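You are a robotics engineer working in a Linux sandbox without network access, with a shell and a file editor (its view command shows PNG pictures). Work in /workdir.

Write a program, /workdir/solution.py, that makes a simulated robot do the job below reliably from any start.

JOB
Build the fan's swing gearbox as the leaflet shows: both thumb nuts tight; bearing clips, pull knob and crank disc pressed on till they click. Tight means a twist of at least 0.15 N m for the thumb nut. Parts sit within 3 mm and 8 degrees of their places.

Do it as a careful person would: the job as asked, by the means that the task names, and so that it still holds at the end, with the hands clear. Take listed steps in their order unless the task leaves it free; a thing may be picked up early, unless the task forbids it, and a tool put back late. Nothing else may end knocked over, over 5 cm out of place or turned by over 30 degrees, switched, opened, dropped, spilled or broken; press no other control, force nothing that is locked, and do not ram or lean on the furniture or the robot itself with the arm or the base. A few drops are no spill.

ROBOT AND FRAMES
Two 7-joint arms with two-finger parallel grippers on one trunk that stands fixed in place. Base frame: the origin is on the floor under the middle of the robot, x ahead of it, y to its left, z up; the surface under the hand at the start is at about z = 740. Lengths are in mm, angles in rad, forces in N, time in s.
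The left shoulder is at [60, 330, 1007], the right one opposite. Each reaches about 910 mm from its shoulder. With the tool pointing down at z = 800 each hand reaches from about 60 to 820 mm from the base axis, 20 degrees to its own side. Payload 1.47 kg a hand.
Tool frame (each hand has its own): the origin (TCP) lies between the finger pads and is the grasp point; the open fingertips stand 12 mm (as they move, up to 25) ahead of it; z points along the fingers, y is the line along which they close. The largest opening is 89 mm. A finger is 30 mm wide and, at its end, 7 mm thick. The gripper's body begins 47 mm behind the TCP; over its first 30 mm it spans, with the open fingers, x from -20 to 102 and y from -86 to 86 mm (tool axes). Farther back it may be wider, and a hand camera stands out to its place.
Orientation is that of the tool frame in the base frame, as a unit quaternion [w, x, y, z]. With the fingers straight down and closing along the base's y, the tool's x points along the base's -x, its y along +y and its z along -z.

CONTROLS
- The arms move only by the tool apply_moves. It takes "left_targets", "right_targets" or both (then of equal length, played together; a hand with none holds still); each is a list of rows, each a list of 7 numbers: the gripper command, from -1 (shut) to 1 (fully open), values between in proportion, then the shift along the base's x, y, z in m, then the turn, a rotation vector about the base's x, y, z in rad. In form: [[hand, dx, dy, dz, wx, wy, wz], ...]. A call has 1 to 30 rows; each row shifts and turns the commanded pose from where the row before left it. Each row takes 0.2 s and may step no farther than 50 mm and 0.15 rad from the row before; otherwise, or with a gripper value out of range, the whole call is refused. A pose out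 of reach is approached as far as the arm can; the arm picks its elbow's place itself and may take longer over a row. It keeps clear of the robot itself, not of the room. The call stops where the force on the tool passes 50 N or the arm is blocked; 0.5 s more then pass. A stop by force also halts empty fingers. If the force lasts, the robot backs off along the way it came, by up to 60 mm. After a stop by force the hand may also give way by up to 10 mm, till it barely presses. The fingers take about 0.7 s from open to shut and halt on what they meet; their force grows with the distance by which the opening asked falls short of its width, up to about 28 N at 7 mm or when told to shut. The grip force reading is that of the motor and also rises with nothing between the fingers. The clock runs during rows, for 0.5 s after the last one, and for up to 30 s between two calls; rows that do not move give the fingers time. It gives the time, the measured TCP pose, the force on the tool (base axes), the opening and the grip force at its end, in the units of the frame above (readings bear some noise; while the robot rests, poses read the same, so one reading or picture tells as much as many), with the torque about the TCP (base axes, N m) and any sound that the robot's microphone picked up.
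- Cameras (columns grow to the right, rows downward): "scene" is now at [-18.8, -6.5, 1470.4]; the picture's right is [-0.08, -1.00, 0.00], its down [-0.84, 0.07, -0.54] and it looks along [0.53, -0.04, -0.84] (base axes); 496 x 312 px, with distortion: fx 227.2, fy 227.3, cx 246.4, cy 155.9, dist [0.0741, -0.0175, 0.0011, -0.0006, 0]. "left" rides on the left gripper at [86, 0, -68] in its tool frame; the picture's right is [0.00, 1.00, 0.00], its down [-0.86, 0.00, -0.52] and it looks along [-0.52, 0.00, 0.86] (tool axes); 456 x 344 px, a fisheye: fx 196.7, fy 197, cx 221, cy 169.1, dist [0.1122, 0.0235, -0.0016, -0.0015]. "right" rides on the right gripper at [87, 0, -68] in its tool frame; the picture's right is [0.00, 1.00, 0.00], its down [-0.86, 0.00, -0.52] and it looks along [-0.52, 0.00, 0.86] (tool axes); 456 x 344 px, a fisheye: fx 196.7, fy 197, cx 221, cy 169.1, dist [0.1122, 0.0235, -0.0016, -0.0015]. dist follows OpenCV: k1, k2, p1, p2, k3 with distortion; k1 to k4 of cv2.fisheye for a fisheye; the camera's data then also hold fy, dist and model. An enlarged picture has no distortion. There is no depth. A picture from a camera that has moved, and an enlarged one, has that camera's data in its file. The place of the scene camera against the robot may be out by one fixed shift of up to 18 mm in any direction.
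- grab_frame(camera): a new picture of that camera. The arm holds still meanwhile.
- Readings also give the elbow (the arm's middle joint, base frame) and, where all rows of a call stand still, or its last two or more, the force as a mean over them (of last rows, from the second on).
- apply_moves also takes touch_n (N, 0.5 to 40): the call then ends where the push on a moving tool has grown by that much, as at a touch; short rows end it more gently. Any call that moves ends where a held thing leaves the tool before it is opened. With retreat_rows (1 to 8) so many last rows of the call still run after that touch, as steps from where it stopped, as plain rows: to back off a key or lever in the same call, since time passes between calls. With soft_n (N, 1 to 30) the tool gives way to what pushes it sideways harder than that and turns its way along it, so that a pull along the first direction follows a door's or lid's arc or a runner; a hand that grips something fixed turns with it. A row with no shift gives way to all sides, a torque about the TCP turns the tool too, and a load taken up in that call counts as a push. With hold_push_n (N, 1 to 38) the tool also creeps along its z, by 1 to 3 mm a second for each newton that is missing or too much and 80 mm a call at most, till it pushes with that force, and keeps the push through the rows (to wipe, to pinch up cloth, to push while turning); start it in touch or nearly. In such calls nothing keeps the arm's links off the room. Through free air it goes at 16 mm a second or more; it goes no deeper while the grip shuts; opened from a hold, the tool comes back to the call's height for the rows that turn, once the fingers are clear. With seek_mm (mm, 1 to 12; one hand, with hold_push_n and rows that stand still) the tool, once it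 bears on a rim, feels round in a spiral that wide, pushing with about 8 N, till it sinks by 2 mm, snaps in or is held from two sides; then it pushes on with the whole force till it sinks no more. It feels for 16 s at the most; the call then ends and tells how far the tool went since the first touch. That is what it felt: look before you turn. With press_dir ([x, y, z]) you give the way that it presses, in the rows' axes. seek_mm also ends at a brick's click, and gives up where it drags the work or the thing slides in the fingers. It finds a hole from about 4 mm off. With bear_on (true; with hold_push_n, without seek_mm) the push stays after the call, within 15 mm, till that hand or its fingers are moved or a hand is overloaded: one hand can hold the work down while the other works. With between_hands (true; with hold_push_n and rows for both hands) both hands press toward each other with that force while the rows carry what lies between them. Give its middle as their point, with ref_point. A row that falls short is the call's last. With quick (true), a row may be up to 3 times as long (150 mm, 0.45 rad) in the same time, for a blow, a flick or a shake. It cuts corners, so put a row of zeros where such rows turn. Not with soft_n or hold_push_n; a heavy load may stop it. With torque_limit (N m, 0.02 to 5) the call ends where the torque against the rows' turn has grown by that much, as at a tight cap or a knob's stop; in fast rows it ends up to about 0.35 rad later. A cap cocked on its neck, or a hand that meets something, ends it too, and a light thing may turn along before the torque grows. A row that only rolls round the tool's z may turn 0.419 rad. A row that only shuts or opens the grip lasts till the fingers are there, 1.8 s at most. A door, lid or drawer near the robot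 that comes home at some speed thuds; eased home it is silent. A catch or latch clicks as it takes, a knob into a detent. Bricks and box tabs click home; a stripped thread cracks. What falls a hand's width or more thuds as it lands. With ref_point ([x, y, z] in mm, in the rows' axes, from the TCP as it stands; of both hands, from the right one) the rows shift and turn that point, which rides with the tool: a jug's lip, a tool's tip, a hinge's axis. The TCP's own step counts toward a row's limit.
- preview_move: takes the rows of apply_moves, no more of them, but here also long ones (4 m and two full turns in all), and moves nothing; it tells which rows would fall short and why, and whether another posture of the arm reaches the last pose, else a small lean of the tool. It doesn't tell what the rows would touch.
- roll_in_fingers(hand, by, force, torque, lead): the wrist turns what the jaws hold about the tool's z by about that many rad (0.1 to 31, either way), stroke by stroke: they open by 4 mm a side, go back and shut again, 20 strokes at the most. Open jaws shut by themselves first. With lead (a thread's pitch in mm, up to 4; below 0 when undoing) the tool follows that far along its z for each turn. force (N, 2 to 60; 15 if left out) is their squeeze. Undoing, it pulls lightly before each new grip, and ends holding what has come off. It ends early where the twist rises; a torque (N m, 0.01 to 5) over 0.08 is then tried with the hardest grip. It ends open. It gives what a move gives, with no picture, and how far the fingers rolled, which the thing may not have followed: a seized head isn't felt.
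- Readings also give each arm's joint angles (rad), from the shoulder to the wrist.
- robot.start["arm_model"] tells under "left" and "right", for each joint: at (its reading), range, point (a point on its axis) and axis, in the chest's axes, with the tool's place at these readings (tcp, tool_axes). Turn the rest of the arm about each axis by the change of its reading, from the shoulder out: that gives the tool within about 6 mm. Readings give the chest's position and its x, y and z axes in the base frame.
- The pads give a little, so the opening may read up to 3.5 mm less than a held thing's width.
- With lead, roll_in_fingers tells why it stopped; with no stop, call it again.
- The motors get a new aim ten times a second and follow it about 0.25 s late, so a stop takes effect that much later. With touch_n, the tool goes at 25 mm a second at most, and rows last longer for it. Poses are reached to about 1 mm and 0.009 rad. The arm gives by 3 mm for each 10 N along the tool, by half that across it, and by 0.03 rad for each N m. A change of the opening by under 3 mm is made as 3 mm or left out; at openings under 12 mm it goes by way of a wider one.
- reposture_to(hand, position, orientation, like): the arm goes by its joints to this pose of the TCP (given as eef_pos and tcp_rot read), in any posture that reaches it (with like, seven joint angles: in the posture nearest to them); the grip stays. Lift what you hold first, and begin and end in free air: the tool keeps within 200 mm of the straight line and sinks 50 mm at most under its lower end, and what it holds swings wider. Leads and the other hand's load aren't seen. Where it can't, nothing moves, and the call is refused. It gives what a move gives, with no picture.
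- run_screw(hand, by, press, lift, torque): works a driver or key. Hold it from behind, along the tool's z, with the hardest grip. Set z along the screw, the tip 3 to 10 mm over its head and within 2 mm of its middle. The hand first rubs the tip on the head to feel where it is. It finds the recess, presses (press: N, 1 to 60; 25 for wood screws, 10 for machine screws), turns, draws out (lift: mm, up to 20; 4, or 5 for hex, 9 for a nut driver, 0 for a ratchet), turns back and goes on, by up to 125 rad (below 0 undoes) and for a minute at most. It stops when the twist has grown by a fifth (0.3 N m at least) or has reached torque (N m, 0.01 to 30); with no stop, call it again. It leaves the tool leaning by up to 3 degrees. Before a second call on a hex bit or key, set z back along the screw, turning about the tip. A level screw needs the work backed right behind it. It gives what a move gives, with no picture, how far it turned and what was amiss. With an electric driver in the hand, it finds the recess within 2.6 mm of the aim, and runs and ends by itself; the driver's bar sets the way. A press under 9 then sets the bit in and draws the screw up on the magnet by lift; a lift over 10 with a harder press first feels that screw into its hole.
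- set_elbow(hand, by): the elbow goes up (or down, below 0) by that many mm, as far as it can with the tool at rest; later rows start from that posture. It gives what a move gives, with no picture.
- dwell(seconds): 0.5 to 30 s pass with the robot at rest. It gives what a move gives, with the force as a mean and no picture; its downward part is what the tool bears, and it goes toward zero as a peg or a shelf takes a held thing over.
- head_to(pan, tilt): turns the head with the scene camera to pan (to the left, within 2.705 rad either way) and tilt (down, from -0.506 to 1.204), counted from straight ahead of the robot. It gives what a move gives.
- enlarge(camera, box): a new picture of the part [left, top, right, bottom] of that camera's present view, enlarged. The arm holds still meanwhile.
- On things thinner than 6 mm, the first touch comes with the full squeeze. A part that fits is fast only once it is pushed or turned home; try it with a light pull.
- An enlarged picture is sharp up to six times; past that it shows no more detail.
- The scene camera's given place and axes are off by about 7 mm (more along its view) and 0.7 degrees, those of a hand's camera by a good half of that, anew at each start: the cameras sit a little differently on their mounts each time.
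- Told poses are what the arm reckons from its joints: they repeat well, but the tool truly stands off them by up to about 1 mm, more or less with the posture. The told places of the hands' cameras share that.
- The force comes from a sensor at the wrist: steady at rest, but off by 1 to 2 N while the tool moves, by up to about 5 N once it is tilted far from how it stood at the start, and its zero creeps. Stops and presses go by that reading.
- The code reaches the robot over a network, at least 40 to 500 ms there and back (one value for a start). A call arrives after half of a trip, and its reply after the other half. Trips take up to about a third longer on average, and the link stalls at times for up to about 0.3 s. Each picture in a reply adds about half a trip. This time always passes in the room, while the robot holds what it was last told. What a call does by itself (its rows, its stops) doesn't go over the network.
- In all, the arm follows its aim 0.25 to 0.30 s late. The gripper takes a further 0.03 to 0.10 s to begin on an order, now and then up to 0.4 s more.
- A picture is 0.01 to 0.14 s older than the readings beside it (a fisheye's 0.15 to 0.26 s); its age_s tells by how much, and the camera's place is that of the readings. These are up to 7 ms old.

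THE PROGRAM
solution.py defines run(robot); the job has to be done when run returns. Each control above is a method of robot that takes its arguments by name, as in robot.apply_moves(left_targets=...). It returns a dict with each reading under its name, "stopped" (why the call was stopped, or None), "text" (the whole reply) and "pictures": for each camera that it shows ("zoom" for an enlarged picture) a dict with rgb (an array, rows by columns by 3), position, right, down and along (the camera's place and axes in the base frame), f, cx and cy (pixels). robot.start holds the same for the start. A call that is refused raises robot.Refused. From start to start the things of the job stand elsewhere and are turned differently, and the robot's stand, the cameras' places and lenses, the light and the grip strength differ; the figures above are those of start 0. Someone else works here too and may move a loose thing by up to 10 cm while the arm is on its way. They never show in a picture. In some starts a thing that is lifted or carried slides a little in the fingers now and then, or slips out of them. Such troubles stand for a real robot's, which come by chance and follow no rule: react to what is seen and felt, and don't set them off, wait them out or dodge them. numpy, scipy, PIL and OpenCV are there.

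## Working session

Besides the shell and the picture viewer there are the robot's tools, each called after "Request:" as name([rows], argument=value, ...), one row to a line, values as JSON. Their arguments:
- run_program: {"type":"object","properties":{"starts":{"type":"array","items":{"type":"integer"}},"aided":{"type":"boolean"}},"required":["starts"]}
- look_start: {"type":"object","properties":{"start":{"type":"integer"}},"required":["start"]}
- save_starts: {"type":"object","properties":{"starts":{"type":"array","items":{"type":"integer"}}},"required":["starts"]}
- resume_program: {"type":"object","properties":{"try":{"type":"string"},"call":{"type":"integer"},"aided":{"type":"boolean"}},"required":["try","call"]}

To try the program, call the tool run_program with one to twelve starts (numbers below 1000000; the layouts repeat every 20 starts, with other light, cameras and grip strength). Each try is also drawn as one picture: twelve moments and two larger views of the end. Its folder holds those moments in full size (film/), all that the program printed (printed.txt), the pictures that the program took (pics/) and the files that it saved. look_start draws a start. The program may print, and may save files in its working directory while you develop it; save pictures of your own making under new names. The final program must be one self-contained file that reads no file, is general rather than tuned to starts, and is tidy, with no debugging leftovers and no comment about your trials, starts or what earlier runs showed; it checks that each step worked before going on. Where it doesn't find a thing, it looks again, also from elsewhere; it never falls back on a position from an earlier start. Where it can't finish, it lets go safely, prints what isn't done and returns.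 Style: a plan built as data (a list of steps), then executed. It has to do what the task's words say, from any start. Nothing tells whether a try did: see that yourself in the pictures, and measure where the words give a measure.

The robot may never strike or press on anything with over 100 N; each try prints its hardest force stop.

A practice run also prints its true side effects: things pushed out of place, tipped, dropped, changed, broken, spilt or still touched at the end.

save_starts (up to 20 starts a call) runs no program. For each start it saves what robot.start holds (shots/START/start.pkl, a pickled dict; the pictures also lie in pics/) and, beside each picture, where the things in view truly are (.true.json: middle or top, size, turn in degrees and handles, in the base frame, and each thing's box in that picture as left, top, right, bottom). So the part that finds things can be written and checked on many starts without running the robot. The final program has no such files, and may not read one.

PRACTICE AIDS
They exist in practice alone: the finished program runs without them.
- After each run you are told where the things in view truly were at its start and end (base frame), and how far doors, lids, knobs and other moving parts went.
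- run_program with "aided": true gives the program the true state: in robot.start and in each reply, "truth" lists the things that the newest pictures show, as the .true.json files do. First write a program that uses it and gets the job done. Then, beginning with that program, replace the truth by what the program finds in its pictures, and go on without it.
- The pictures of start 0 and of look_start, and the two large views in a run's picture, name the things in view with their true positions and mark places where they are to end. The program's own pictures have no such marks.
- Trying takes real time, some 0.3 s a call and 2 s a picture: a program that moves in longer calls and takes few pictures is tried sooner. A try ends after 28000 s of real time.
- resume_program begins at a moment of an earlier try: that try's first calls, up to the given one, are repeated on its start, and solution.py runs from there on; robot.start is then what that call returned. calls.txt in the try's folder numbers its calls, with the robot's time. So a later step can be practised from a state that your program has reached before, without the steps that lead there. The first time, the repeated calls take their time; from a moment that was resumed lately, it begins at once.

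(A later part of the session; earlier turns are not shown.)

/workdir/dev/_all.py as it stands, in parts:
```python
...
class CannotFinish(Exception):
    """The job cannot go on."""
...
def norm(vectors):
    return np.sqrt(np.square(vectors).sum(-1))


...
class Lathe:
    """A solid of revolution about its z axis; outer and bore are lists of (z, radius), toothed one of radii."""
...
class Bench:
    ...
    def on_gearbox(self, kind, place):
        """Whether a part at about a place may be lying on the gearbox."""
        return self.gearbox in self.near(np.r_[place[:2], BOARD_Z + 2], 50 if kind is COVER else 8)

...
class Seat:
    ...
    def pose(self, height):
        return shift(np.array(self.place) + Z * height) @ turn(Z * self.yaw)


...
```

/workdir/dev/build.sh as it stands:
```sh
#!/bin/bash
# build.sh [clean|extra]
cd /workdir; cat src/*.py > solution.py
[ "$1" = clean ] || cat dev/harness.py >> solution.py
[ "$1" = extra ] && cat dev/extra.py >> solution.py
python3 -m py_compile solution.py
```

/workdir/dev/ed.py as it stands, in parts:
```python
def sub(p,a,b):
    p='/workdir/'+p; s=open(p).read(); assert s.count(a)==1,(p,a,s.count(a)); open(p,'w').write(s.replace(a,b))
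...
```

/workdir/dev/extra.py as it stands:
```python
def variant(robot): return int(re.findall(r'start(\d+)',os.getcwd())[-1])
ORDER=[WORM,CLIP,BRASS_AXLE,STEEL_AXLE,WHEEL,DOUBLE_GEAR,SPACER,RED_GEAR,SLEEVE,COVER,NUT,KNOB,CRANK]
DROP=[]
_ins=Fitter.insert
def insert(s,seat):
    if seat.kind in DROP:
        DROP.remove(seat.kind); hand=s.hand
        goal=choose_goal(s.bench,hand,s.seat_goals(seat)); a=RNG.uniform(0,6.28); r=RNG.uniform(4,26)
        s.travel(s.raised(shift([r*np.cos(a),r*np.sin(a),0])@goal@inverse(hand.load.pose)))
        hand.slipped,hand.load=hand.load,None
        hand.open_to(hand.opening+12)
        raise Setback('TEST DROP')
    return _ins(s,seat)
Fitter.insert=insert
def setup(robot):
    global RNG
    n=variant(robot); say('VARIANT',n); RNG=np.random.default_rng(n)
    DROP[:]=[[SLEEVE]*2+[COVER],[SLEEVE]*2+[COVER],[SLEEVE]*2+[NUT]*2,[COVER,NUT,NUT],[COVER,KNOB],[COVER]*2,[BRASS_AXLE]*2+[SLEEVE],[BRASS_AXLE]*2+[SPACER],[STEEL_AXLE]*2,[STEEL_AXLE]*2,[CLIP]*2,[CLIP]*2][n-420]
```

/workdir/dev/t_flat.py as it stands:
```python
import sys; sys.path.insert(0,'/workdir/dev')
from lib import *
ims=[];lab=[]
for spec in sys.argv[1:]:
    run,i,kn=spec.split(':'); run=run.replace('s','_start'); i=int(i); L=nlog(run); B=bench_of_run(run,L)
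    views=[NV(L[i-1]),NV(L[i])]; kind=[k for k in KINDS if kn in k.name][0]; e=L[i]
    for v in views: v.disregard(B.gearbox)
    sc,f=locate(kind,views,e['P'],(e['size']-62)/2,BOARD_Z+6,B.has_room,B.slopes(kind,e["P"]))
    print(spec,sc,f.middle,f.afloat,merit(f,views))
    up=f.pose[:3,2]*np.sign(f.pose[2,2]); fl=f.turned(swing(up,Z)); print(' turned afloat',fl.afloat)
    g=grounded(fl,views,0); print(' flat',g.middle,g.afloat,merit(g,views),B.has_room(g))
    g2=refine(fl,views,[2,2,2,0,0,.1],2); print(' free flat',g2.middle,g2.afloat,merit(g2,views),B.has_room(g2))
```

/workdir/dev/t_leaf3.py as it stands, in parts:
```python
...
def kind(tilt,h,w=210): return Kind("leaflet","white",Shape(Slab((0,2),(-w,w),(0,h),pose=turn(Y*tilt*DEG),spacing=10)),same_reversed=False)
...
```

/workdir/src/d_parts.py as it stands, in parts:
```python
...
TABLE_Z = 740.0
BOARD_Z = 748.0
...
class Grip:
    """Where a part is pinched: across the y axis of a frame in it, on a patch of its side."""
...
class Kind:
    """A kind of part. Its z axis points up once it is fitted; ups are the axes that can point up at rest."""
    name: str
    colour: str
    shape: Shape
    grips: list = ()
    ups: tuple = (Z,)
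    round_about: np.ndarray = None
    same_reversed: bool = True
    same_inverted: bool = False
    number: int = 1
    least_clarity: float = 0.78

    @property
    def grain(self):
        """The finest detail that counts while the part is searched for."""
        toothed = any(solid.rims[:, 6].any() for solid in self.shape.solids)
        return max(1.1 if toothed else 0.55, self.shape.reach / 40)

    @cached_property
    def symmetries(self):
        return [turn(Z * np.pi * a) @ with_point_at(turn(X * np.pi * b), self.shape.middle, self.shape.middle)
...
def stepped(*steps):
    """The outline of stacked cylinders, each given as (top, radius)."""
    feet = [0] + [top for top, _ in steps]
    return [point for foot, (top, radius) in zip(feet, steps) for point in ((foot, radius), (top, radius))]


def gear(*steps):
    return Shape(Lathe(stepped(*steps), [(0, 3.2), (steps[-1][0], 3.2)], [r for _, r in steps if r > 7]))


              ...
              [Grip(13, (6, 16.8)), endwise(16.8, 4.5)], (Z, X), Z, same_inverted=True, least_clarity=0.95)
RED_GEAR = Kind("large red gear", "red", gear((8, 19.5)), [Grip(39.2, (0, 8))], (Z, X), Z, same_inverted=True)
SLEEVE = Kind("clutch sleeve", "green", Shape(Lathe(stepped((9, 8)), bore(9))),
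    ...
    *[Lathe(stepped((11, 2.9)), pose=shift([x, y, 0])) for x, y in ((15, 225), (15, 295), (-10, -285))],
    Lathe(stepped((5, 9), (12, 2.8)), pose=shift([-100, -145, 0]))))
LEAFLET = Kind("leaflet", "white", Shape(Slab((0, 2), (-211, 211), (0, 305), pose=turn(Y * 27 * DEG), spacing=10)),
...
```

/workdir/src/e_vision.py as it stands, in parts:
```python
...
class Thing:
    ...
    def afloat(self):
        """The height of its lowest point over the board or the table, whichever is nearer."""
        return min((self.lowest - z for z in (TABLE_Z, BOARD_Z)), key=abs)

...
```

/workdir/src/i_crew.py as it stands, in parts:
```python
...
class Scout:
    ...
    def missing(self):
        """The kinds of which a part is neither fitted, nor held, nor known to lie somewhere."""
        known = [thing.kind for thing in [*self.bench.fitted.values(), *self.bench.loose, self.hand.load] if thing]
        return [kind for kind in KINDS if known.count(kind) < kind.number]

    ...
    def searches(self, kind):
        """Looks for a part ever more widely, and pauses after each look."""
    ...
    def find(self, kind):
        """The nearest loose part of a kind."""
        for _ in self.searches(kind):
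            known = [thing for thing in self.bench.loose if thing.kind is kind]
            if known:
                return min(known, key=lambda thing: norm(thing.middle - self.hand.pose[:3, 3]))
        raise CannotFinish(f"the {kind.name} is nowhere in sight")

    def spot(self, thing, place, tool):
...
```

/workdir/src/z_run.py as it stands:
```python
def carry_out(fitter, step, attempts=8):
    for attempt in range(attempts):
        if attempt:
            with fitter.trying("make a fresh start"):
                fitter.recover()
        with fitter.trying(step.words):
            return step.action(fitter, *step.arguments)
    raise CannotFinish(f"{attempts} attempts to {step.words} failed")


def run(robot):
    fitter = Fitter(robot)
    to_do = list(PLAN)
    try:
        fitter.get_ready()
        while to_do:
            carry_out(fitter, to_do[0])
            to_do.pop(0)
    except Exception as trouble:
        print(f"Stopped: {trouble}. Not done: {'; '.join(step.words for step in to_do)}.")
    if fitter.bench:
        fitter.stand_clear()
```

```bash
cd /workdir && python3 - <<'E'
exec(open('/workdir/dev/ed.py').read())
sub('src/d_parts.py','''    """A kind of part. Its z axis points up once it is fitted; ups are the axes that can point up at rest."""
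''','''    """A kind of part. Its z axis points up once it is fitted; ups are the axes that can point up at rest.

    collar is how high the board's peg for it holds it over the board.
    """
''')
sub('src/d_parts.py','''    least_clarity: float = 0.78
''','''    least_clarity: float = 0.78
    collar: float = 0.0
''')
sub('src/d_parts.py','''gear((8, 19.5)), [Grip(39.2, (0, 8))], (Z, X), Z, same_inverted=True)''','''gear((8, 19.5)), [Grip(39.2, (0, 8))], (Z, X), Z, same_inverted=True, collar=5)''')
sub('src/d_parts.py','''Lathe(stepped((5, 9), (12, 2.8))''','''Lathe(stepped((RED_GEAR.collar, 9), (12, 2.8))''')
sub('src/e_vision.py','''        """The height of its lowest point over the board or the table, whichever is nearer."""
        return min((self.lowest - z for z in (TABLE_Z, BOARD_Z)), key=abs)''','''        """The height of its lowest point over the table, the board or its collar, whichever is nearest."""
        return min((self.lowest - z for z in (TABLE_Z, BOARD_Z, BOARD_Z + self.kind.collar)), key=abs)''')
sub('src/i_crew.py','''        """The nearest loose part of a kind."""
        for _ in self.searches(kind):
            known = [thing for thing in self.bench.loose if thing.kind is kind]
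            if known:
                return min(known, key=lambda thing: norm(thing.middle - self.hand.pose[:3, 3]))
        raise CannotFinish(f"the {kind.name} is nowhere in sight")
''','''        """A loose part of a kind: one that has fallen on the gearbox, or else the nearest."""
        for _ in self.searches(kind):
            if kind not in self.missing():
                break
        known = [thing for thing in self.bench.loose if thing.kind is kind]
        if not known:
            raise CannotFinish(f"the {kind.name} is nowhere in sight")
        in_the_way = [thing for thing in known if self.bench.on_gearbox(kind, thing.middle)]
        return min(in_the_way or known, key=lambda thing: norm(thing.middle - self.hand.pose[:3, 3]))
''')
sub('src/z_run.py','attempts=8','attempts=12')
E
awk 'length>120' src/*.py; python3 dev/t_flat.py 049s423:33:red 049s423:163:red 049s423:168:red | grep 049; for f in runs/04[4-9]*/out.txt; do grep -H -m1 "locate large red gear" $f; done | sed -E 's/runs\/([0-9]+)_start([0-9]+).* v([0-9]+) .*/\1s\2:\3:red/' > /tmp/reds.txt; python3 dev/t_insp.py $(cat /tmp/reds.txt) 2>&1 | cut -c1-130
```

```text
049s423:33:red 12.652855327176042 [ 453.49 -144.75  757.  ] -0.0011411793919933189 12.652855327176042
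049s423:163:red 12.462582023556854 [ 455.08 -144.87  757.  ] -0.002711262734464981 12.462582023556854
049s423:168:red 14.097523514603067 [ 453.63 -144.65  757.  ] -0.0009160337264120244 14.097523514603067
045s303:33:red -> 12.7 [452.0, -145.0, 757.0] 0 err [-0.1  0.9  0. ] lean 0 [  0.67   0.61 485.85] OK 3s
045s312:33:red -> 14.9 [402.0, -95.0, 757.0] 0 err [-0.1  0.   0. ] lean 0 [  0.73   0.7  475.34] OK 2s
045s313:33:red -> 13.6 [452.0, -145.0, 757.0] 0 err [0.2 0.5 0. ] lean 0 [  0.71   0.62 482.71] OK 2s
045s314:33:red -> 15.2 [402.0, -145.0, 757.0] 0 err [-0.3 -0.5  0. ] lean 0 [  0.72   0.73 483.59] OK 3s
046s303:33:red -> 13.3 [452.0, -145.0, 757.0] 0 err [0.1 0.8 0. ] lean 0 [  0.7    0.62 484.34] OK 2s
046s304:33:red -> 14.5 [402.0, -145.0, 757.0] 0 err [0.3 0.1 0. ] lean 0 [  0.73   0.67 472.11] OK 3s
046s315:33:red -> 14.0 [352.0, -145.0, 757.0] 0 err [-0.1  0.4  0. ] lean 0 [  0.71   0.65 486.41] OK 2s
046s316:33:red -> 14.7 [402.0, -95.0, 757.0] 0 err [-0.2  0.1  0. ] lean 0 [  0.74   0.69 468.46] OK 3s
046s317:33:red -> 14.8 [402.0, -245.0, 757.0] 0 err [-0.6  0.2  0. ] lean 0 [  0.74   0.67 481.98] OK 2s
046s318:33:red -> 16.7 [402.0, -145.0, 757.0] 0 err [ 0.2 -0.7  0. ] lean 0 [  0.81   0.71 480.09] OK 2s
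046s319:33:red -> 15.0 [502.0, -145.0, 757.0] 0 err [0.4 0.4 0. ] lean 0 [  0.76   0.65 480.61] OK 3s
046s320:33:red -> 14.1 [352.0, -195.0, 757.0] 0 err [-0.3  0.5  0. ] lean 0 [  0.72   0.65 482.72] OK 2s
046s321:33:red -> 14.6 [402.0, -95.0, 757.0] 0 err [-0.1  0.1  0. ] lean 0 [  0.72   0.69 486.92] OK 2s
046s332:33:red -> 14.6 [402.0, -95.0, 757.0] 0 err [-0.4  0.4  0. ] lean 0 [  0.73   0.68 478.46] OK 2s
046s333:33:red -> 12.6 [452.0, -145.0, 757.0] 0 err [0.2 0.  0. ] lean 0 [  0.67   0.63 466.64] OK 2s
046s334:33:red -> 15.6 [402.0, -145.0, 757.0] 0 err [-0.3  0.1  0. ] lean 0 [  0.75   0.73 480.61] OK 2s
047s315:33:red -> 14.9 [352.0, -145.0, 757.0] 0 err [0.  0.5 0. ] lean 0 [  0.75   0.64 491.53] OK 2s
047s317:33:red -> 14.4 [402.0, -245.0, 757.0] 0 err [-0.2  0.4 -0. ] lean 0 [  0.72   0.68 483.81] OK 2s
047s319:33:red -> 15.1 [502.0, -145.0, 757.0] 0 err [-0.1  0.4 -0. ] lean 0 [  0.74   0.69 479.57] OK 3s
047s322:35:red -> 14.3 [402.0, -195.0, 757.0] 0 err [-0.2  0.2  0. ] lean 0 [  0.73   0.64 483.9 ] OK 2s
047s323:33:red -> 14.6 [452.0, -145.0, 757.0] 0 err [0.3 0.4 0. ] lean 0 [  0.74   0.65 473.63] OK 3s
047s324:33:red -> 14.1 [402.0, -145.0, 757.0] 0 err [0.4 0.1 0. ] lean 0 [  0.72   0.63 492.45] OK 2s
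047s325:33:red -> 15.8 [302.0, -145.0, 757.0] 0 err [-0.5 -0.2  0. ] lean 0 [  0.8    0.65 479.2 ] OK 2s
047s326:33:red -> 14.0 [452.0, -95.0, 757.0] 0 err [ 0.8 -0.7  0. ] lean 0 [  0.71   0.62 504.98] OK 3s
047s327:33:red -> 13.8 [502.0, -95.0, 757.0] 0 err [0.1 0.7 0. ] lean 0 [  0.73   0.63 467.81] OK 2s
047s328:33:red -> 15.8 [302.0, -145.0, 757.0] 0 err [-0.2 -0.9  0. ] lean 0 [  0.77   0.7  476.31] OK 2s
047s329:33:red -> 15.0 [452.0, -195.0, 757.0] 0 err [0.5 0.2 0. ] lean 0 [  0.76   0.65 476.7 ] OK 3s
047s331:33:red -> 14.9 [302.0, -145.0, 757.0] 0 err [-0.7 -0.1  0. ] lean 0 [  0.76   0.64 479.75] OK 2s
048s400:33:red -> 14.3 [352.0, -195.0, 757.0] 0 err [-0.1  0.1  0. ] lean 0 [  0.72   0.64 495.11] OK 2s
048s401:33:red -> 15.4 [402.0, -95.0, 757.0] 0 err [-0.4  0.1  0. ] lean 0 [  0.76   0.67 481.82] OK 2s
048s402:33:red -> 15.4 [402.0, -195.0, 757.0] 0 err [-0.  -0.1  0. ] lean 0 [  0.77   0.66 478.19] OK 1s
048s403:33:red -> 14.1 [452.0, -145.0, 757.0] 0 err [-0.2  0.6  0. ] lean 0 [  0.72   0.63 484.87] OK 2s
048s404:33:red -> 13.8 [402.0, -145.0, 757.0] 0 err [-0.1  0.1  0. ] lean 0 [  0.71   0.62 488.03] OK 3s
048s405:33:red -> 15.4 [302.0, -145.0, 757.0] 0 err [0.  0.6 0. ] lean 0 [  0.76   0.68 485.32] OK 3s
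048s406:33:red -> 14.3 [452.0, -95.0, 757.0] 0 err [-0.   0.9  0. ] lean 0 [  0.75   0.61 475.07] OK 3s
048s407:33:red -> 15.1 [502.0, -95.0, 757.0] 0 err [-0.1  0.2  0. ] lean 0 [  0.73   0.72 481.14] OK 2s
048s408:33:red -> 15.0 [302.0, -145.0, 757.0] 0 err [-0.4  0.4  0. ] lean 0 [  0.76   0.65 479.84] OK 2s
048s409:33:red -> 15.6 [452.0, -195.0, 757.0] 0 err [-0.5 -0.3  0. ] lean 0 [  0.78   0.66 482.1 ] OK 3s
048s410:33:red -> 13.3 [402.0, -145.0, 757.0] 0 err [-0.6  0.2 -0. ] lean 0 [  0.68   0.66 479.54] OK 2s
048s411:33:red -> 15.0 [302.0, -145.0, 757.0] 0 err [-0.   0.2  0. ] lean 0 [  0.76   0.64 487.01] OK 2s
049s420:33:red -> 15.4 [352.0, -195.0, 757.0] 0 err [-0.2 -0.4  0. ] lean 0 [  0.77   0.67 477.27] OK 2s
049s421:33:red -> 15.4 [402.0, -95.0, 757.0] 0 err [-0.8 -0.4  0. ] lean 0 [  0.77   0.65 484.84] OK 1s
049s422:33:red -> 14.0 [402.0, -195.0, 757.0] 0 err [-0.5  0.4  0. ] lean 0 [  0.73   0.62 478.66] OK 2s
049s423:33:red -> 12.7 [452.0, -145.0, 757.0] 0 err [ 1.5  0.2 -0. ] lean 0 [  0.66   0.66 459.65] OK 2s
049s424:33:red -> 15.4 [402.0, -145.0, 757.0] 0 err [-0.1 -0.4  0. ] lean 0 [  0.77   0.66 492.77] OK 2s
049s425:33:red -> 15.1 [302.0, -145.0, 757.0] 0 err [0.2 0.1 0. ] lean 0 [  0.78   0.63 474.96] OK 2s
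049s426:33:red -> 15.2 [452.0, -95.0, 757.0] 0 err [-0.   0.7 -0. ] lean 0 [  0.75   0.68 483.11] OK 2s
049s427:33:red -> 13.5 [502.0, -95.0, 757.0] 0 err [0.1 0.5 0. ] lean 0 [  0.7    0.64 477.96] OK 3s
049s428:33:red -> 13.7 [302.0, -145.0, 757.0] 0 err [0. 0. 0.] lean 0 [  0.7    0.65 483.83] OK 2s
049s429:33:red -> 15.4 [452.0, -195.0, 757.0] 0 err [-0.7  0.7  0. ] lean 0 [  0.78   0.68 455.21] OK 2s
049s430:33:red -> 14.3 [402.0, -145.0, 757.0] 0 err [ 0.2 -0.2  0. ] lean 0 [  0.72   0.66 481.44] OK 3s
049s431:33:red -> 15.5 [302.0, -145.0, 757.0] 0 err [-0.5  0.5  0. ] lean 0 [  0.76   0.7  479.02] OK 2s
```

```bash
cd /workdir && dev/build.sh clean && cp -r src bak/src_050 && cp solution.py bak/solution_050.py && wc -l solution.py && python3 -m pyflakes solution.py 2>&1 | head; grep -n "open(\|pickle\|truth\|import " solution.py
```

```text
2274 solution.py
python3.13: No module named pyflakes
7:import copy
8:import itertools
9:from contextlib import contextmanager
10:from dataclasses import dataclass, replace
11:from functools import cached_property, lru_cache
13:import cv2
14:import numpy as np
15:from scipy.optimize import least_squares
16:from scipy.spatial.transform import Rotation
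```

Request:
run_program(starts=[440,441,442,443,444,445,446,447,448,449,450,451], aided=false)

```text
start 440: the program ran to its end; ended at 1919 s after 935 calls; force stops 0; side effects: none; picture: runs/050_start440/film.png
truly, at the start (base frame, mm): steel worm middle [498.0, 210.0, 753.0], turned -137.0 degrees; long steel axle middle [562.0, 209.0, 775.0], turned -90.0 degrees; long steel axle middle [562.0, 165.0, 775.0], turned -90.0 degrees; white worm wheel middle [298.0, -33.0, 756.0], turned 173.0 degrees; yellow double gear middle [418.0, 13.0, 760.0], turned 26.0 degrees; gear spacer middle [418.0, 80.0, 756.0], turned -167.0 degrees; large red gear middle [352.0, -195.0, 757.0], turned -90.0 degrees; clutch sleeve middle [271.0, 23.0, 749.0], turned -90.0 degrees; gear cover middle [464.0, -275.0, 761.0], turned -8.0 degrees; bearing clip middle [412.0, -119.0, 752.0], turned -126.0 degrees; bearing clip middle [513.0, 323.0, 752.0], turned -143.0 degrees; thumb nut middle [640.0, -142.0, 746.0], turned -89.0 degrees; thumb nut middle [552.0, -36.0, 754.0], turned 124.0 degrees; pull knob middle [324.0, -102.0, 758.0], turned -137.0 degrees; crank disc middle [571.0, -134.0, 757.0], turned -93.0 degrees; gear case middle [487.0, -50.0, 774.0], turned -90.0 degrees
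truly, at the end (base frame, mm): steel worm middle [486.0, -3.0, 762.0], turned 88.0 degrees; long steel axle middle [484.0, -75.0, 777.0], turned 73.0 degrees; white worm wheel middle [485.0, -25.0, 766.0], turned 168.0 degrees; yellow double gear middle [485.0, -48.0, 770.0], turned 10.0 degrees; gear spacer middle [484.0, -75.0, 766.0], turned -167.0 degrees; large red gear middle [484.0, -75.0, 779.0], turned 148.0 degrees; clutch sleeve middle [485.0, -25.0, 779.0], turned -4.0 degrees; gear cover middle [485.0, -50.0, 776.0], turned 88.0 degrees; bearing clip middle [505.0, -4.0, 768.0], turned -92.0 degrees; bearing clip middle [467.0, -3.0, 768.0], turned 88.0 degrees; thumb nut middle [482.0, -121.0, 795.0], turned 164.0 degrees; thumb nut middle [487.0, 21.0, 795.0], turned -127.0 degrees; pull knob middle [485.0, -25.0, 804.0], turned -35.0 degrees; crank disc middle [484.0, -76.0, 798.0], turned -92.0 degrees; white plug middle [543.0, 525.0, 746.0], turned 90.0 degrees; red plug middle [543.0, 483.0, 746.0], turned 90.0 degrees

start 441: the program ran to its end; ended at 2011 s after 965 calls; force stops 0; side effects: none; picture: runs/050_start441/film.png
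truly, at the start (base frame, mm): steel worm middle [446.0, 81.0, 753.0], turned -109.0 degrees; long steel axle middle [612.0, 309.0, 775.0], turned -90.0 degrees; short brass axle middle [612.0, 221.0, 765.0], turned -90.0 degrees; long steel axle middle [612.0, 265.0, 775.0], turned -90.0 degrees; white worm wheel middle [632.0, 32.0, 756.0], turned 45.0 degrees; yellow double gear middle [692.0, 166.0, 752.0], turned -18.0 degrees; gear spacer middle [432.0, 423.0, 756.0], turned -83.0 degrees; large red gear middle [402.0, -95.0, 757.0], turned -90.0 degrees; clutch sleeve middle [313.0, 16.0, 747.0], turned -85.0 degrees; gear cover middle [587.0, -175.0, 761.0], turned -90.0 degrees; bearing clip middle [668.0, 309.0, 752.0], turned 151.0 degrees; bearing clip middle [352.0, 201.0, 752.0], turned -146.0 degrees; thumb nut middle [644.0, -146.0, 754.0], turned 168.0 degrees; thumb nut middle [320.0, -289.0, 750.0], turned 69.0 degrees; pull knob middle [456.0, -211.0, 758.0], turned -102.0 degrees; crank disc middle [514.0, -98.0, 757.0], turned 89.0 degrees
truly, at the end (base frame, mm): steel worm middle [540.0, 98.0, 762.0], turned -91.0 degrees; long steel axle middle [538.0, 26.0, 777.0], turned -121.0 degrees; long steel axle middle [539.0, 77.0, 777.0], turned 89.0 degrees; white worm wheel middle [539.0, 77.0, 766.0], turned 44.0 degrees; yellow double gear middle [539.0, 53.0, 770.0], turned -110.0 degrees; gear spacer middle [538.0, 26.0, 766.0], turned 142.0 degrees; large red gear middle [538.0, 26.0, 779.0], turned -140.0 degrees; clutch sleeve middle [539.0, 77.0, 779.0], turned 67.0 degrees; gear cover middle [539.0, 51.0, 776.0], turned 89.0 degrees; bearing clip middle [520.0, 98.0, 768.0], turned -90.0 degrees; bearing clip middle [558.0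, 97.0, 768.0], turned -91.0 degrees; thumb nut middle [540.0, 122.0, 795.0], turned 140.0 degrees; thumb nut middle [538.0, -20.0, 795.0], turned 19.0 degrees; pull knob middle [539.0, 77.0, 804.0], turned -49.0 degrees; crank disc middle [538.0, 26.0, 798.0], turned -90.0 degrees; purple plug middle [593.0, 541.0, 746.0], turned 90.0 degrees

start 442: the program ran to its end; ended at 2062 s after 993 calls; force stops 0; side effects: none; picture: runs/050_start442/film.png
truly, at the start (base frame, mm): steel worm middle [694.0, 261.0, 745.0], turned -5.0 degrees; long steel axle middle [612.0, 209.0, 775.0], turned -90.0 degrees; long steel axle middle [612.0, 165.0, 775.0], turned -90.0 degrees; white worm wheel middle [410.0, -7.0, 756.0], turned -66.0 degrees; yellow double gear middle [567.0, 135.0, 760.0], turned 158.0 degrees; gear spacer middle [648.0, 88.0, 756.0], turned 60.0 degrees; large red gear middle [402.0, -195.0, 757.0], turned -90.0 degrees; clutch sleeve middle [505.0, -356.0, 752.0], turned 93.0 degrees; gear cover middle [610.0, -355.0, 761.0], turned 171.0 degrees; bearing clip middle [412.0, 222.0, 752.0], turned -107.0 degrees; bearing clip middle [515.0, 216.0, 752.0], turned -55.0 degrees; thumb nut middle [510.0, -246.0, 754.0], turned -46.0 degrees; thumb nut middle [440.0, -350.0, 754.0], turned -7.0 degrees; pull knob middle [378.0, -65.0, 758.0], turned 64.0 degrees; crank disc middle [600.0, -156.0, 757.0], turned -80.0 degrees; gear case middle [537.0, -50.0, 774.0], turned -90.0 degrees
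truly, at the end (base frame, mm): steel worm middle [538.0, -7.0, 762.0], turned 88.0 degrees; long steel axle middle [535.0, -79.0, 777.0], turned 71.0 degrees; long steel axle middle [537.0, -28.0, 777.0], turned 133.0 degrees; white worm wheel middle [537.0, -28.0, 766.0], turned -63.0 degrees; yellow double gear middle [536.0, -52.0, 770.0], turned 63.0 degrees; gear spacer middle [535.0, -78.0, 766.0], turned -40.0 degrees; large red gear middle [535.0, -79.0, 779.0], turned 104.0 degrees; clutch sleeve middle [537.0, -28.0, 779.0], turned 36.0 degrees; gear cover middle [536.0, -53.0, 776.0], turned -92.0 degrees; bearing clip middle [519.0, -6.0, 768.0], turned 88.0 degrees; bearing clip middle [557.0, -8.0, 768.0], turned -92.0 degrees; thumb nut middle [539.0, 18.0, 795.0], turned -157.0 degrees; thumb nut middle [534.0, -124.0, 795.0], turned 69.0 degrees; pull knob middle [537.0, -28.0, 804.0], turned -50.0 degrees; crank disc middle [535.0, -79.0, 798.0], turned -92.0 degrees; white plug middle [593.0, 525.0, 746.0], turned 90.0 degrees

start 443: the program ran to its end; ended at 2325 s after 1146 calls; force stops 0; side effects: none; picture: runs/050_start443/film.png
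truly, at the start (base frame, mm): steel worm middle [468.0, 38.0, 753.0], turned -139.0 degrees; long steel axle middle [662.0, 259.0, 775.0], turned -90.0 degrees; long steel axle middle [662.0, 215.0, 775.0], turned -90.0 degrees; white worm wheel middle [715.0, 29.0, 756.0], turned 140.0 degrees; yellow double gear middle [514.0, -100.0, 760.0], turned 36.0 degrees; gear spacer middle [614.0, 375.0, 756.0], turned -88.0 degrees; large red gear middle [452.0, -145.0, 757.0], turned -90.0 degrees; clutch sleeve middle [683.0, -36.0, 752.0], turned -146.0 degrees; gear cover middle [609.0, -305.0, 761.0], turned -98.0 degrees; bearing clip middle [414.0, 244.0, 752.0], turned 16.0 degrees; bearing clip middle [554.0, 338.0, 752.0], turned 74.0 degrees; thumb nut middle [515.0, -373.0, 754.0], turned 131.0 degrees; thumb nut middle [390.0, -326.0, 754.0], turned -156.0 degrees; pull knob middle [518.0, -42.0, 758.0], turned 75.0 degrees; crank disc middle [403.0, -103.0, 757.0], turned 3.0 degrees; blue work board middle [552.0, 0.0, 750.0], turned -90.0 degrees
truly, at the end (base frame, mm): steel worm middle [588.0, 46.0, 762.0], turned 88.0 degrees; long steel axle middle [586.0, -26.0, 777.0], turned 74.0 degrees; white worm wheel middle [587.0, 25.0, 766.0], turned 28.0 degrees; yellow double gear middle [586.0, 2.0, 770.0], turned -55.0 degrees; gear spacer middle [586.0, -26.0, 766.0], turned 1.0 degrees; large red gear middle [586.0, -26.0, 779.0], turned 94.0 degrees; gear cover middle [587.0, 0.0, 776.0], turned -92.0 degrees; bearing clip middle [607.0, 46.0, 768.0], turned -92.0 degrees; bearing clip middle [569.0, 47.0, 768.0], turned 88.0 degrees; thumb nut middle [584.0, -71.0, 795.0], turned -152.0 degrees; thumb nut middle [589.0, 71.0, 795.0], turned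 -87.0 degrees; pull knob middle [587.0, 25.0, 804.0], turned 153.0 degrees; crank disc middle [586.0, -26.0, 798.0], turned -92.0 degrees; white plug middle [643.0, 575.0, 746.0], turned 90.0 degrees; red plug middle [643.0, 533.0, 746.0], turned 90.0 degrees; purple plug middle [643.0, 491.0, 746.0], turned 90.0 degrees
Trying to put in the first steel axle: the long steel axle slipped from the fingers.
Trying to put on the pull knob: the pull knob slipped from the fingers.

start 444: the program ran to its end; ended at 2188 s after 1021 calls; force stops 0; side effects: none; picture: runs/050_start444/film.png
truly, at the start (base frame, mm): steel worm middle [660.0, 331.0, 753.0], turned 58.0 degrees; long steel axle middle [612.0, 259.0, 775.0], turned -90.0 degrees; long steel axle middle [612.0, 215.0, 775.0], turned -90.0 degrees; white worm wheel middle [312.0, 233.0, 752.0], turned -6.0 degrees; yellow double gear middle [428.0, -32.0, 760.0], turned -84.0 degrees; gear spacer middle [367.0, 328.0, 756.0], turned 147.0 degrees; large red gear middle [402.0, -145.0, 757.0], turned -90.0 degrees; clutch sleeve middle [671.0, -125.0, 752.0], turned -87.0 degrees; gear cover middle [561.0, -321.0, 761.0], turned 84.0 degrees; bearing clip middle [592.0, 325.0, 752.0], turned 148.0 degrees; bearing clip middle [362.0, 147.0, 752.0], turned -85.0 degrees; thumb nut middle [609.0, -12.0, 754.0], turned -139.0 degrees; thumb nut middle [338.0, -124.0, 754.0], turned 28.0 degrees; pull knob middle [673.0, -84.0, 758.0], turned -57.0 degrees; crank disc middle [486.0, -334.0, 757.0], turned -155.0 degrees; gear case middle [537.0, 0.0, 774.0], turned -90.0 degrees
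truly, at the end (base frame, mm): steel worm middle [538.0, 45.0, 762.0], turned -91.0 degrees; long steel axle middle [537.0, -27.0, 777.0], turned 98.0 degrees; long steel axle middle [538.0, 24.0, 777.0], turned 73.0 degrees; white worm wheel middle [538.0, 24.0, 766.0], turned 83.0 degrees; yellow double gear middle [537.0, 0.0, 770.0], turned -175.0 degrees; gear spacer middle [537.0, -27.0, 766.0], turned 166.0 degrees; large red gear middle [537.0, -27.0, 779.0], turned 19.0 degrees; clutch sleeve middle [538.0, 24.0, 779.0], turned 83.0 degrees; gear cover middle [537.0, -2.0, 776.0], turned -91.0 degrees; bearing clip middle [519.0, 45.0, 768.0], turned 89.0 degrees; bearing clip middle [557.0, 44.0, 768.0], turned -91.0 degrees; thumb nut middle [539.0, 69.0, 795.0], turned 106.0 degrees; thumb nut middle [536.0, -73.0, 795.0], turned 0.0 degrees; pull knob middle [538.0, 24.0, 804.0], turned 54.0 degrees; crank disc middle [537.0, -27.0, 798.0], turned -91.0 degrees; white plug middle [593.0, 575.0, 746.0], turned 90.0 degrees
Trying to put on the cover: the gear cover slipped from the fingers.

start 445: the program ran to its end; ended at 2329 s after 1100 calls; force stops 0; side effects: none; picture: runs/050_start445/film.png
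truly, at the start (base frame, mm): steel worm middle [556.0, -49.0, 753.0], turned 106.0 degrees; long steel axle middle [512.0, 259.0, 775.0], turned -90.0 degrees; long steel axle middle [512.0, 215.0, 775.0], turned -90.0 degrees; white worm wheel middle [406.0, -160.0, 756.0], turned -163.0 degrees; yellow double gear middle [293.0, 48.0, 760.0], turned 162.0 degrees; gear spacer middle [553.0, 165.0, 756.0], turned 36.0 degrees; large red gear middle [302.0, -145.0, 757.0], turned -90.0 degrees; clutch sleeve middle [386.0, 113.0, 752.0], turned 77.0 degrees; gear cover middle [284.0, -69.0, 761.0], turned 9.0 degrees; bearing clip middle [287.0, 278.0, 752.0], turned -117.0 degrees; bearing clip middle [280.0, 346.0, 752.0], turned -126.0 degrees; thumb nut middle [560.0, -214.0, 754.0], turned 166.0 degrees; thumb nut middle [545.0, -121.0, 754.0], turned -16.0 degrees; pull knob middle [499.0, -7.0, 758.0], turned 168.0 degrees; crank disc middle [427.0, -246.0, 757.0], turned -172.0 degrees; gear case middle [437.0, 0.0, 774.0], turned -90.0 degrees
truly, at the end (base frame, mm): steel worm middle [439.0, 48.0, 762.0], turned -91.0 degrees; long steel axle middle [437.0, -24.0, 777.0], turned 173.0 degrees; white worm wheel middle [438.0, 27.0, 766.0], turned 136.0 degrees; yellow double gear middle [438.0, 3.0, 770.0], turned 25.0 degrees; gear spacer middle [437.0, -24.0, 766.0], turned -75.0 degrees; large red gear middle [437.0, -24.0, 779.0], turned 169.0 degrees; clutch sleeve middle [438.0, 27.0, 779.0], turned 127.0 degrees; gear cover middle [438.0, 2.0, 776.0], turned -91.0 degrees; bearing clip middle [458.0, 48.0, 768.0], turned -92.0 degrees; bearing clip middle [420.0, 49.0, 768.0], turned 89.0 degrees; thumb nut middle [436.0, -69.0, 795.0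], turned 171.0 degrees; thumb nut middle [439.0, 73.0, 795.0], turned 56.0 degrees; pull knob middle [438.0, 27.0, 804.0], turned -43.0 degrees; crank disc middle [437.0, -24.0, 798.0], turned -92.0 degrees; white plug middle [493.0, 575.0, 746.0], turned 90.0 degrees; red plug middle [493.0, 533.0, 746.0], turned 90.0 degrees
Trying to put on the cover: the gear cover does not go into its seat.

start 446: the program ran to its end; ended at 2151 s after 994 calls; force stops 0; side effects: none; picture: runs/050_start446/film.png
truly, at the start (base frame, mm): steel worm middle [476.0, -22.0, 753.0], turned 128.0 degrees; long steel axle middle [662.0, 309.0, 775.0], turned -90.0 degrees; long steel axle middle [662.0, 265.0, 775.0], turned -90.0 degrees; white worm wheel middle [642.0, 403.0, 756.0], turned 34.0 degrees; yellow double gear middle [482.0, 407.0, 760.0], turned -173.0 degrees; gear spacer middle [496.0, 283.0, 756.0], turned 144.0 degrees; large red gear middle [452.0, -95.0, 757.0], turned -90.0 degrees; clutch sleeve middle [408.0, 10.0, 752.0], turned 138.0 degrees; gear cover middle [645.0, -223.0, 761.0], turned 165.0 degrees; bearing clip middle [401.0, -24.0, 752.0], turned -65.0 degrees; bearing clip middle [378.0, 216.0, 752.0], turned -170.0 degrees; thumb nut middle [516.0, -86.0, 754.0], turned -79.0 degrees; thumb nut middle [529.0, -318.0, 754.0], turned -39.0 degrees; pull knob middle [623.0, -68.0, 758.0], turned -35.0 degrees; crank disc middle [666.0, -11.0, 757.0], turned -61.0 degrees; blue work board middle [552.0, 50.0, 750.0], turned -90.0 degrees
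truly, at the end (base frame, mm): steel worm middle [589.0, 94.0, 762.0], turned -92.0 degrees; long steel axle middle [587.0, 23.0, 777.0], turned -104.0 degrees; white worm wheel middle [589.0, 74.0, 766.0], turned -139.0 degrees; yellow double gear middle [588.0, 49.0, 770.0], turned -14.0 degrees; gear spacer middle [587.0, 23.0, 766.0], turned -53.0 degrees; large red gear middle [587.0, 23.0, 779.0], turned 99.0 degrees; clutch sleeve middle [589.0, 74.0, 779.0], turned -65.0 degrees; gear cover middle [588.0, 48.0, 776.0], turned 88.0 degrees; bearing clip middle [570.0, 95.0, 768.0], turned 89.0 degrees; bearing clip middle [608.0, 94.0, 768.0], turned -92.0 degrees; thumb nut middle [590.0, 119.0, 795.0], turned -4.0 degrees; thumb nut middle [586.0, -23.0, 795.0], turned 107.0 degrees; pull knob middle [589.0, 74.0, 804.0], turned -36.0 degrees; crank disc middle [587.0, 23.0, 798.0], turned -92.0 degrees; purple plug middle [643.0, 541.0, 746.0], turned 90.0 degrees; red plug middle [643.0, 583.0, 746.0], turned 90.0 degrees
Trying to put on the worm wheel: the white worm wheel slipped from the fingers.

start 447: the program ran to its end; ended at 2180 s after 1094 calls; force stops 0; side effects: none; picture: runs/050_start447/film.png
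truly, at the start (base frame, mm): steel worm middle [714.0, -4.0, 753.0], turned -176.0 degrees; long steel axle middle [712.0, 309.0, 775.0], turned -90.0 degrees; short brass axle middle [712.0, 221.0, 765.0], turned -90.0 degrees; long steel axle middle [712.0, 265.0, 775.0], turned -90.0 degrees; white worm wheel middle [413.0, 43.0, 753.0], turned -164.0 degrees; yellow double gear middle [431.0, 227.0, 760.0], turned 103.0 degrees; gear spacer middle [701.0, 176.0, 756.0], turned 54.0 degrees; large red gear middle [502.0, -95.0, 757.0], turned -90.0 degrees; gear cover middle [626.0, -263.0, 761.0], turned 77.0 degrees; bearing clip middle [501.0, 148.0, 752.0], turned -117.0 degrees; bearing clip middle [498.0, 66.0, 752.0], turned -61.0 degrees; thumb nut middle [473.0, -234.0, 754.0], turned 118.0 degrees; pull knob middle [424.0, -166.0, 758.0], turned -146.0 degrees; crank disc middle [538.0, -337.0, 757.0], turned -53.0 degrees; blue work board middle [602.0, 50.0, 750.0], turned -90.0 degrees; gear case middle [637.0, 50.0, 774.0], turned -90.0 degrees
truly, at the end (base frame, mm): steel worm middle [638.0, 95.0, 762.0], turned -93.0 degrees; long steel axle middle [634.0, 23.0, 777.0], turned 89.0 degrees; white worm wheel middle [636.0, 74.0, 766.0], turned -78.0 degrees; yellow double gear middle [635.0, 50.0, 770.0], turned -136.0 degrees; gear spacer middle [634.0, 24.0, 766.0], turned 110.0 degrees; large red gear middle [634.0, 23.0, 779.0], turned -46.0 degrees; gear cover middle [635.0, 48.0, 776.0], turned 87.0 degrees; bearing clip middle [656.0, 94.0, 768.0], turned 88.0 degrees; bearing clip middle [618.0, 96.0, 768.0], turned 87.0 degrees; thumb nut middle [631.0, -22.0, 795.0], turned -125.0 degrees; thumb nut middle [639.0, 120.0,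 795.0], turned -54.0 degrees; pull knob middle [636.0, 74.0, 804.0], turned -67.0 degrees; crank disc middle [634.0, 23.0, 798.0], turned -92.0 degrees; purple plug middle [693.0, 541.0, 746.0], turned 90.0 degrees; red plug middle [693.0, 583.0, 746.0], turned 90.0 degrees; white plug middle [693.0, 625.0, 746.0], turned 90.0 degrees

start 448: the program ran to its end; ended at 2105 s after 988 calls; force stops 0; side effects: none; picture: runs/050_start448/film.png
truly, at the start (base frame, mm): steel worm middle [551.0, 1.0, 753.0], turned -87.0 degrees; long steel axle middle [512.0, 259.0, 775.0], turned -90.0 degrees; long steel axle middle [512.0, 215.0, 775.0], turned -90.0 degrees; white worm wheel middle [349.0, 272.0, 756.0], turned -99.0 degrees; yellow double gear middle [258.0, 36.0, 760.0], turned -136.0 degrees; gear spacer middle [573.0, 137.0, 756.0], turned -37.0 degrees; large red gear middle [302.0, -145.0, 757.0], turned -90.0 degrees; clutch sleeve middle [319.0, -55.0, 752.0], turned 57.0 degrees; gear cover middle [356.0, -302.0, 761.0], turned 8.0 degrees; bearing clip middle [454.0, 376.0, 752.0], turned -10.0 degrees; bearing clip middle [542.0, 92.0, 752.0], turned -78.0 degrees; thumb nut middle [568.0, -205.0, 754.0], turned 65.0 degrees; thumb nut middle [458.0, 113.0, 754.0], turned 34.0 degrees; pull knob middle [267.0, -213.0, 758.0], turned -108.0 degrees; crank disc middle [223.0, -263.0, 756.0], turned 128.0 degrees; gear case middle [437.0, 0.0, 774.0], turned -90.0 degrees
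truly, at the end (base frame, mm): steel worm middle [438.0, 47.0, 762.0], turned 89.0 degrees; long steel axle middle [437.0, -26.0, 777.0], turned -96.0 degrees; long steel axle middle [438.0, 25.0, 777.0], turned 78.0 degrees; white worm wheel middle [438.0, 25.0, 766.0], turned 79.0 degrees; yellow double gear middle [438.0, 2.0, 770.0], turned 13.0 degrees; gear spacer middle [437.0, -25.0, 766.0], turned 58.0 degrees; large red gear middle [437.0, -25.0, 779.0], turned 15.0 degrees; clutch sleeve middle [438.0, 25.0, 779.0], turned -27.0 degrees; gear cover middle [438.0, 0.0, 776.0], turned 89.0 degrees; bearing clip middle [419.0, 47.0, 768.0], turned 89.0 degrees; bearing clip middle [457.0, 46.0, 768.0], turned -91.0 degrees; thumb nut middle [436.0, -71.0, 795.0], turned 65.0 degrees; thumb nut middle [439.0, 71.0, 795.0], turned -55.0 degrees; pull knob middle [438.0, 25.0, 804.0], turned -20.0 degrees; crank disc middle [437.0, -26.0, 798.0], turned -89.0 degrees; white plug middle [493.0, 575.0, 746.0], turned 90.0 degrees
Trying to lay the worm in its bearings: the steel worm is not where it was.

start 449: the program ran to its end; ended at 2219 s after 1032 calls; force stops 0; side effects: none; picture: runs/050_start449/film.png
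truly, at the start (base frame, mm): steel worm middle [390.0, 151.0, 753.0], turned -151.0 degrees; long steel axle middle [662.0, 209.0, 775.0], turned -90.0 degrees; long steel axle middle [662.0, 165.0, 775.0], turned -90.0 degrees; white worm wheel middle [380.0, -126.0, 756.0], turned 91.0 degrees; yellow double gear middle [458.0, 315.0, 760.0], turned 52.0 degrees; gear spacer middle [363.0, 211.0, 748.0], turned -110.0 degrees; large red gear middle [452.0, -195.0, 757.0], turned -90.0 degrees; gear cover middle [717.0, -32.0, 761.0], turned 89.0 degrees; bearing clip middle [544.0, 334.0, 752.0], turned -160.0 degrees; bearing clip middle [406.0, 225.0, 752.0], turned -66.0 degrees; thumb nut middle [526.0, -395.0, 754.0], turned -45.0 degrees; thumb nut middle [585.0, -176.0, 754.0], turned 66.0 degrees; pull knob middle [444.0, -400.0, 758.0], turned -12.0 degrees; crank disc middle [499.0, -107.0, 757.0], turned 35.0 degrees; blue work board middle [552.0, -50.0, 750.0], turned -90.0 degrees; gear case middle [587.0, -50.0, 774.0], turned -90.0 degrees
truly, at the end (base frame, mm): steel worm middle [589.0, -5.0, 762.0], turned -92.0 degrees; long steel axle middle [586.0, -77.0, 777.0], turned -139.0 degrees; white worm wheel middle [588.0, -26.0, 766.0], turned -6.0 degrees; yellow double gear middle [587.0, -50.0, 770.0], turned -175.0 degrees; gear spacer middle [586.0, -77.0, 766.0], turned -25.0 degrees; large red gear middle [586.0, -77.0, 779.0], turned -78.0 degrees; gear cover middle [587.0, -52.0, 776.0], turned 88.0 degrees; bearing clip middle [570.0, -4.0, 768.0], turned 88.0 degrees; bearing clip middle [608.0, -6.0, 768.0], turned -92.0 degrees; thumb nut middle [584.0, -122.0, 795.0], turned 31.0 degrees; thumb nut middle [589.0, 20.0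, 795.0], turned 177.0 degrees; pull knob middle [588.0, -26.0, 804.0], turned -51.0 degrees; crank disc middle [586.0, -77.0, 798.0], turned -93.0 degrees; white plug middle [643.0, 525.0, 746.0], turned 90.0 degrees; red plug middle [643.0, 483.0, 746.0], turned 90.0 degrees; purple plug middle [643.0, 441.0, 746.0], turned 90.0 degrees
Trying to put on the second bearing clip: the bearing clip is not where it was.
Trying to put on the red gear: the large red gear slipped from the fingers.

start 450: the program ran to its end; ended at 2265 s after 1034 calls; force stops 0; side effects: none; picture: runs/050_start450/film.png
truly, at the start (base frame, mm): steel worm middle [337.0, 48.0, 753.0], turned -90.0 degrees; long steel axle middle [612.0, 259.0, 775.0], turned -90.0 degrees; long steel axle middle [612.0, 215.0, 775.0], turned -90.0 degrees; white worm wheel middle [662.0, 128.0, 756.0], turned 10.0 degrees; yellow double gear middle [622.0, 8.0, 760.0], turned -170.0 degrees; gear spacer middle [478.0, 291.0, 756.0], turned -64.0 degrees; large red gear middle [402.0, -145.0, 757.0], turned -90.0 degrees; clutch sleeve middle [482.0, -119.0, 752.0], turned -98.0 degrees; gear cover middle [529.0, -346.0, 761.0], turned -14.0 degrees; bearing clip middle [474.0, -75.0, 752.0], turned 135.0 degrees; bearing clip middle [531.0, 189.0, 752.0], turned 5.0 degrees; thumb nut middle [593.0, 130.0, 754.0], turned 0.0 degrees; thumb nut middle [425.0, -97.0, 754.0], turned -145.0 degrees; pull knob middle [610.0, -80.0, 758.0], turned -84.0 degrees; crank disc middle [360.0, -328.0, 757.0], turned -86.0 degrees; gear case middle [537.0, 0.0, 774.0], turned -90.0 degrees
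truly, at the end (base frame, mm): steel worm middle [538.0, 47.0, 762.0], turned -91.0 degrees; long steel axle middle [536.0, -25.0, 777.0], turned -77.0 degrees; long steel axle middle [537.0, 26.0, 777.0], turned -14.0 degrees; white worm wheel middle [537.0, 26.0, 766.0], turned -105.0 degrees; yellow double gear middle [536.0, 2.0, 770.0], turned -36.0 degrees; gear spacer middle [536.0, -25.0, 766.0], turned 80.0 degrees; large red gear middle [536.0, -25.0, 779.0], turned -167.0 degrees; clutch sleeve middle [537.0, 26.0, 779.0], turned -100.0 degrees; gear cover middle [537.0, 1.0, 776.0], turned 89.0 degrees; bearing clip middle [518.0, 47.0, 768.0], turned -91.0 degrees; bearing clip middle [556.0, 46.0, 768.0], turned 89.0 degrees; thumb nut middle [538.0, 71.0, 795.0], turned 15.0 degrees; thumb nut middle [534.0, -70.0, 795.0], turned -20.0 degrees; pull knob middle [537.0, 26.0, 804.0], turned -50.0 degrees; crank disc middle [536.0, -25.0, 798.0], turned -92.0 degrees; white plug middle [593.0, 575.0, 746.0], turned 90.0 degrees
Trying to put in the first steel axle: the long steel axle slipped from the fingers.

start 451: the program ran to its end; ended at 2217 s after 1056 calls; force stops 0; side effects: none; picture: runs/050_start451/film.png
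truly, at the start (base frame, mm): steel worm middle [286.0, 251.0, 753.0], turned -95.0 degrees; long steel axle middle [512.0, 259.0, 775.0], turned -90.0 degrees; short brass axle middle [512.0, 171.0, 765.0], turned -90.0 degrees; long steel axle middle [512.0, 215.0, 775.0], turned -90.0 degrees; white worm wheel middle [252.0, 342.0, 756.0], turned 98.0 degrees; yellow double gear middle [561.0, 312.0, 760.0], turned -165.0 degrees; gear spacer middle [306.0, 186.0, 756.0], turned 23.0 degrees; large red gear middle [302.0, -145.0, 757.0], turned -90.0 degrees; clutch sleeve middle [379.0, 84.0, 752.0], turned 151.0 degrees; gear cover middle [525.0, -211.0, 761.0], turned -77.0 degrees; bearing clip middle [264.0, 113.0, 752.0], turned 106.0 degrees; bearing clip middle [499.0, 81.0, 752.0], turned 6.0 degrees; thumb nut middle [331.0, -3.0, 754.0], turned 119.0 degrees; thumb nut middle [317.0, 79.0, 754.0], turned -27.0 degrees; pull knob middle [293.0, -93.0, 758.0], turned 144.0 degrees; crank disc middle [229.0, 3.0, 757.0], turned -125.0 degrees
truly, at the end (base frame, mm): steel worm middle [439.0, 47.0, 762.0], turned 88.0 degrees; long steel axle middle [436.0, -25.0, 777.0], turned 100.0 degrees; white worm wheel middle [438.0, 26.0, 766.0], turned -137.0 degrees; yellow double gear middle [438.0, 2.0, 770.0], turned -71.0 degrees; gear spacer middle [436.0, -25.0, 766.0], turned -163.0 degrees; large red gear middle [436.0, -25.0, 779.0], turned 43.0 degrees; clutch sleeve middle [438.0, 26.0, 779.0], turned 88.0 degrees; gear cover middle [437.0, 1.0, 776.0], turned 88.0 degrees; bearing clip middle [420.0, 48.0, 768.0], turned 89.0 degrees; bearing clip middle [458.0, 46.0, 768.0], turned -92.0 degrees; thumb nut middle [440.0, 72.0, 795.0],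 turned 8.0 degrees; thumb nut middle [435.0, -70.0, 795.0], turned 99.0 degrees; pull knob middle [438.0, 26.0, 804.0], turned -56.0 degrees; crank disc middle [436.0, -25.0, 798.0], turned -92.0 degrees; white plug middle [493.0, 575.0, 746.0], turned 90.0 degrees; red plug middle [493.0, 533.0, 746.0], turned 90.0 degrees
Trying to put on the second thumb nut: the thumb nut is not where it was.
```

```bash
cd /workdir; ls runs/050_start443 runs/050_start443/film; ls runs/050_start443/pics | wc -l; ls runs/050_start443/pics | tail -5; cat runs/050_start44*/printed.txt runs/050_start45*/printed.txt | cut -c1-200; sed -n 600,606p runs/050_start443/calls.txt | cut -c1-220; for s in runs/050_start*; do echo $s $(grep -c snap $s/calls.txt); done
```

```text
runs/050_start443:
calls.txt
film
film.png
pics
printed.txt
solution.py

runs/050_start443/film:
00_0s.png
01_56s.png
02_110s.png
03_176s.png
04_339s.png
05_532s.png
06_813s.png
07_1004s.png
08_1243s.png
09_1530s.png
10_1986s.png
11_2325s.png
588
989_zoom.png
992_zoom.json
992_zoom.png
993_zoom.json
993_zoom.png
Trying to put in the first steel axle: the long steel axle slipped from the fingers.
Trying to put on the pull knob: the pull knob slipped from the fingers.
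Trying to put on the cover: the gear cover slipped from the fingers.
Trying to put on the cover: the gear cover does not go into its seat.
Trying to put on the worm wheel: the white worm wheel slipped from the fingers.
Trying to lay the worm in its bearings: the steel worm is not where it was.
Trying to put on the second bearing clip: the bearing clip is not where it was.
Trying to put on the red gear: the large red gear slipped from the fingers.
Trying to put in the first steel axle: the long steel axle slipped from the fingers.
Trying to put on the second thumb nut: the thumb nut is not where it was.
600 1145.4 s apply_moves
601 1145.5 s enlarge
602 1148.3 s apply_moves
603 1148.5 s enlarge
604 1151.3 s apply_moves
605 1151.4 s enlarge
606 1154.3 s apply_moves
runs/050_start440 0
runs/050_start441 0
runs/050_start442 0
runs/050_start443 0
runs/050_start444 0
runs/050_start445 0
runs/050_start446 0
runs/050_start447 0
runs/050_start448 0
runs/050_start449 0
runs/050_start450 0
runs/050_start451 0
```

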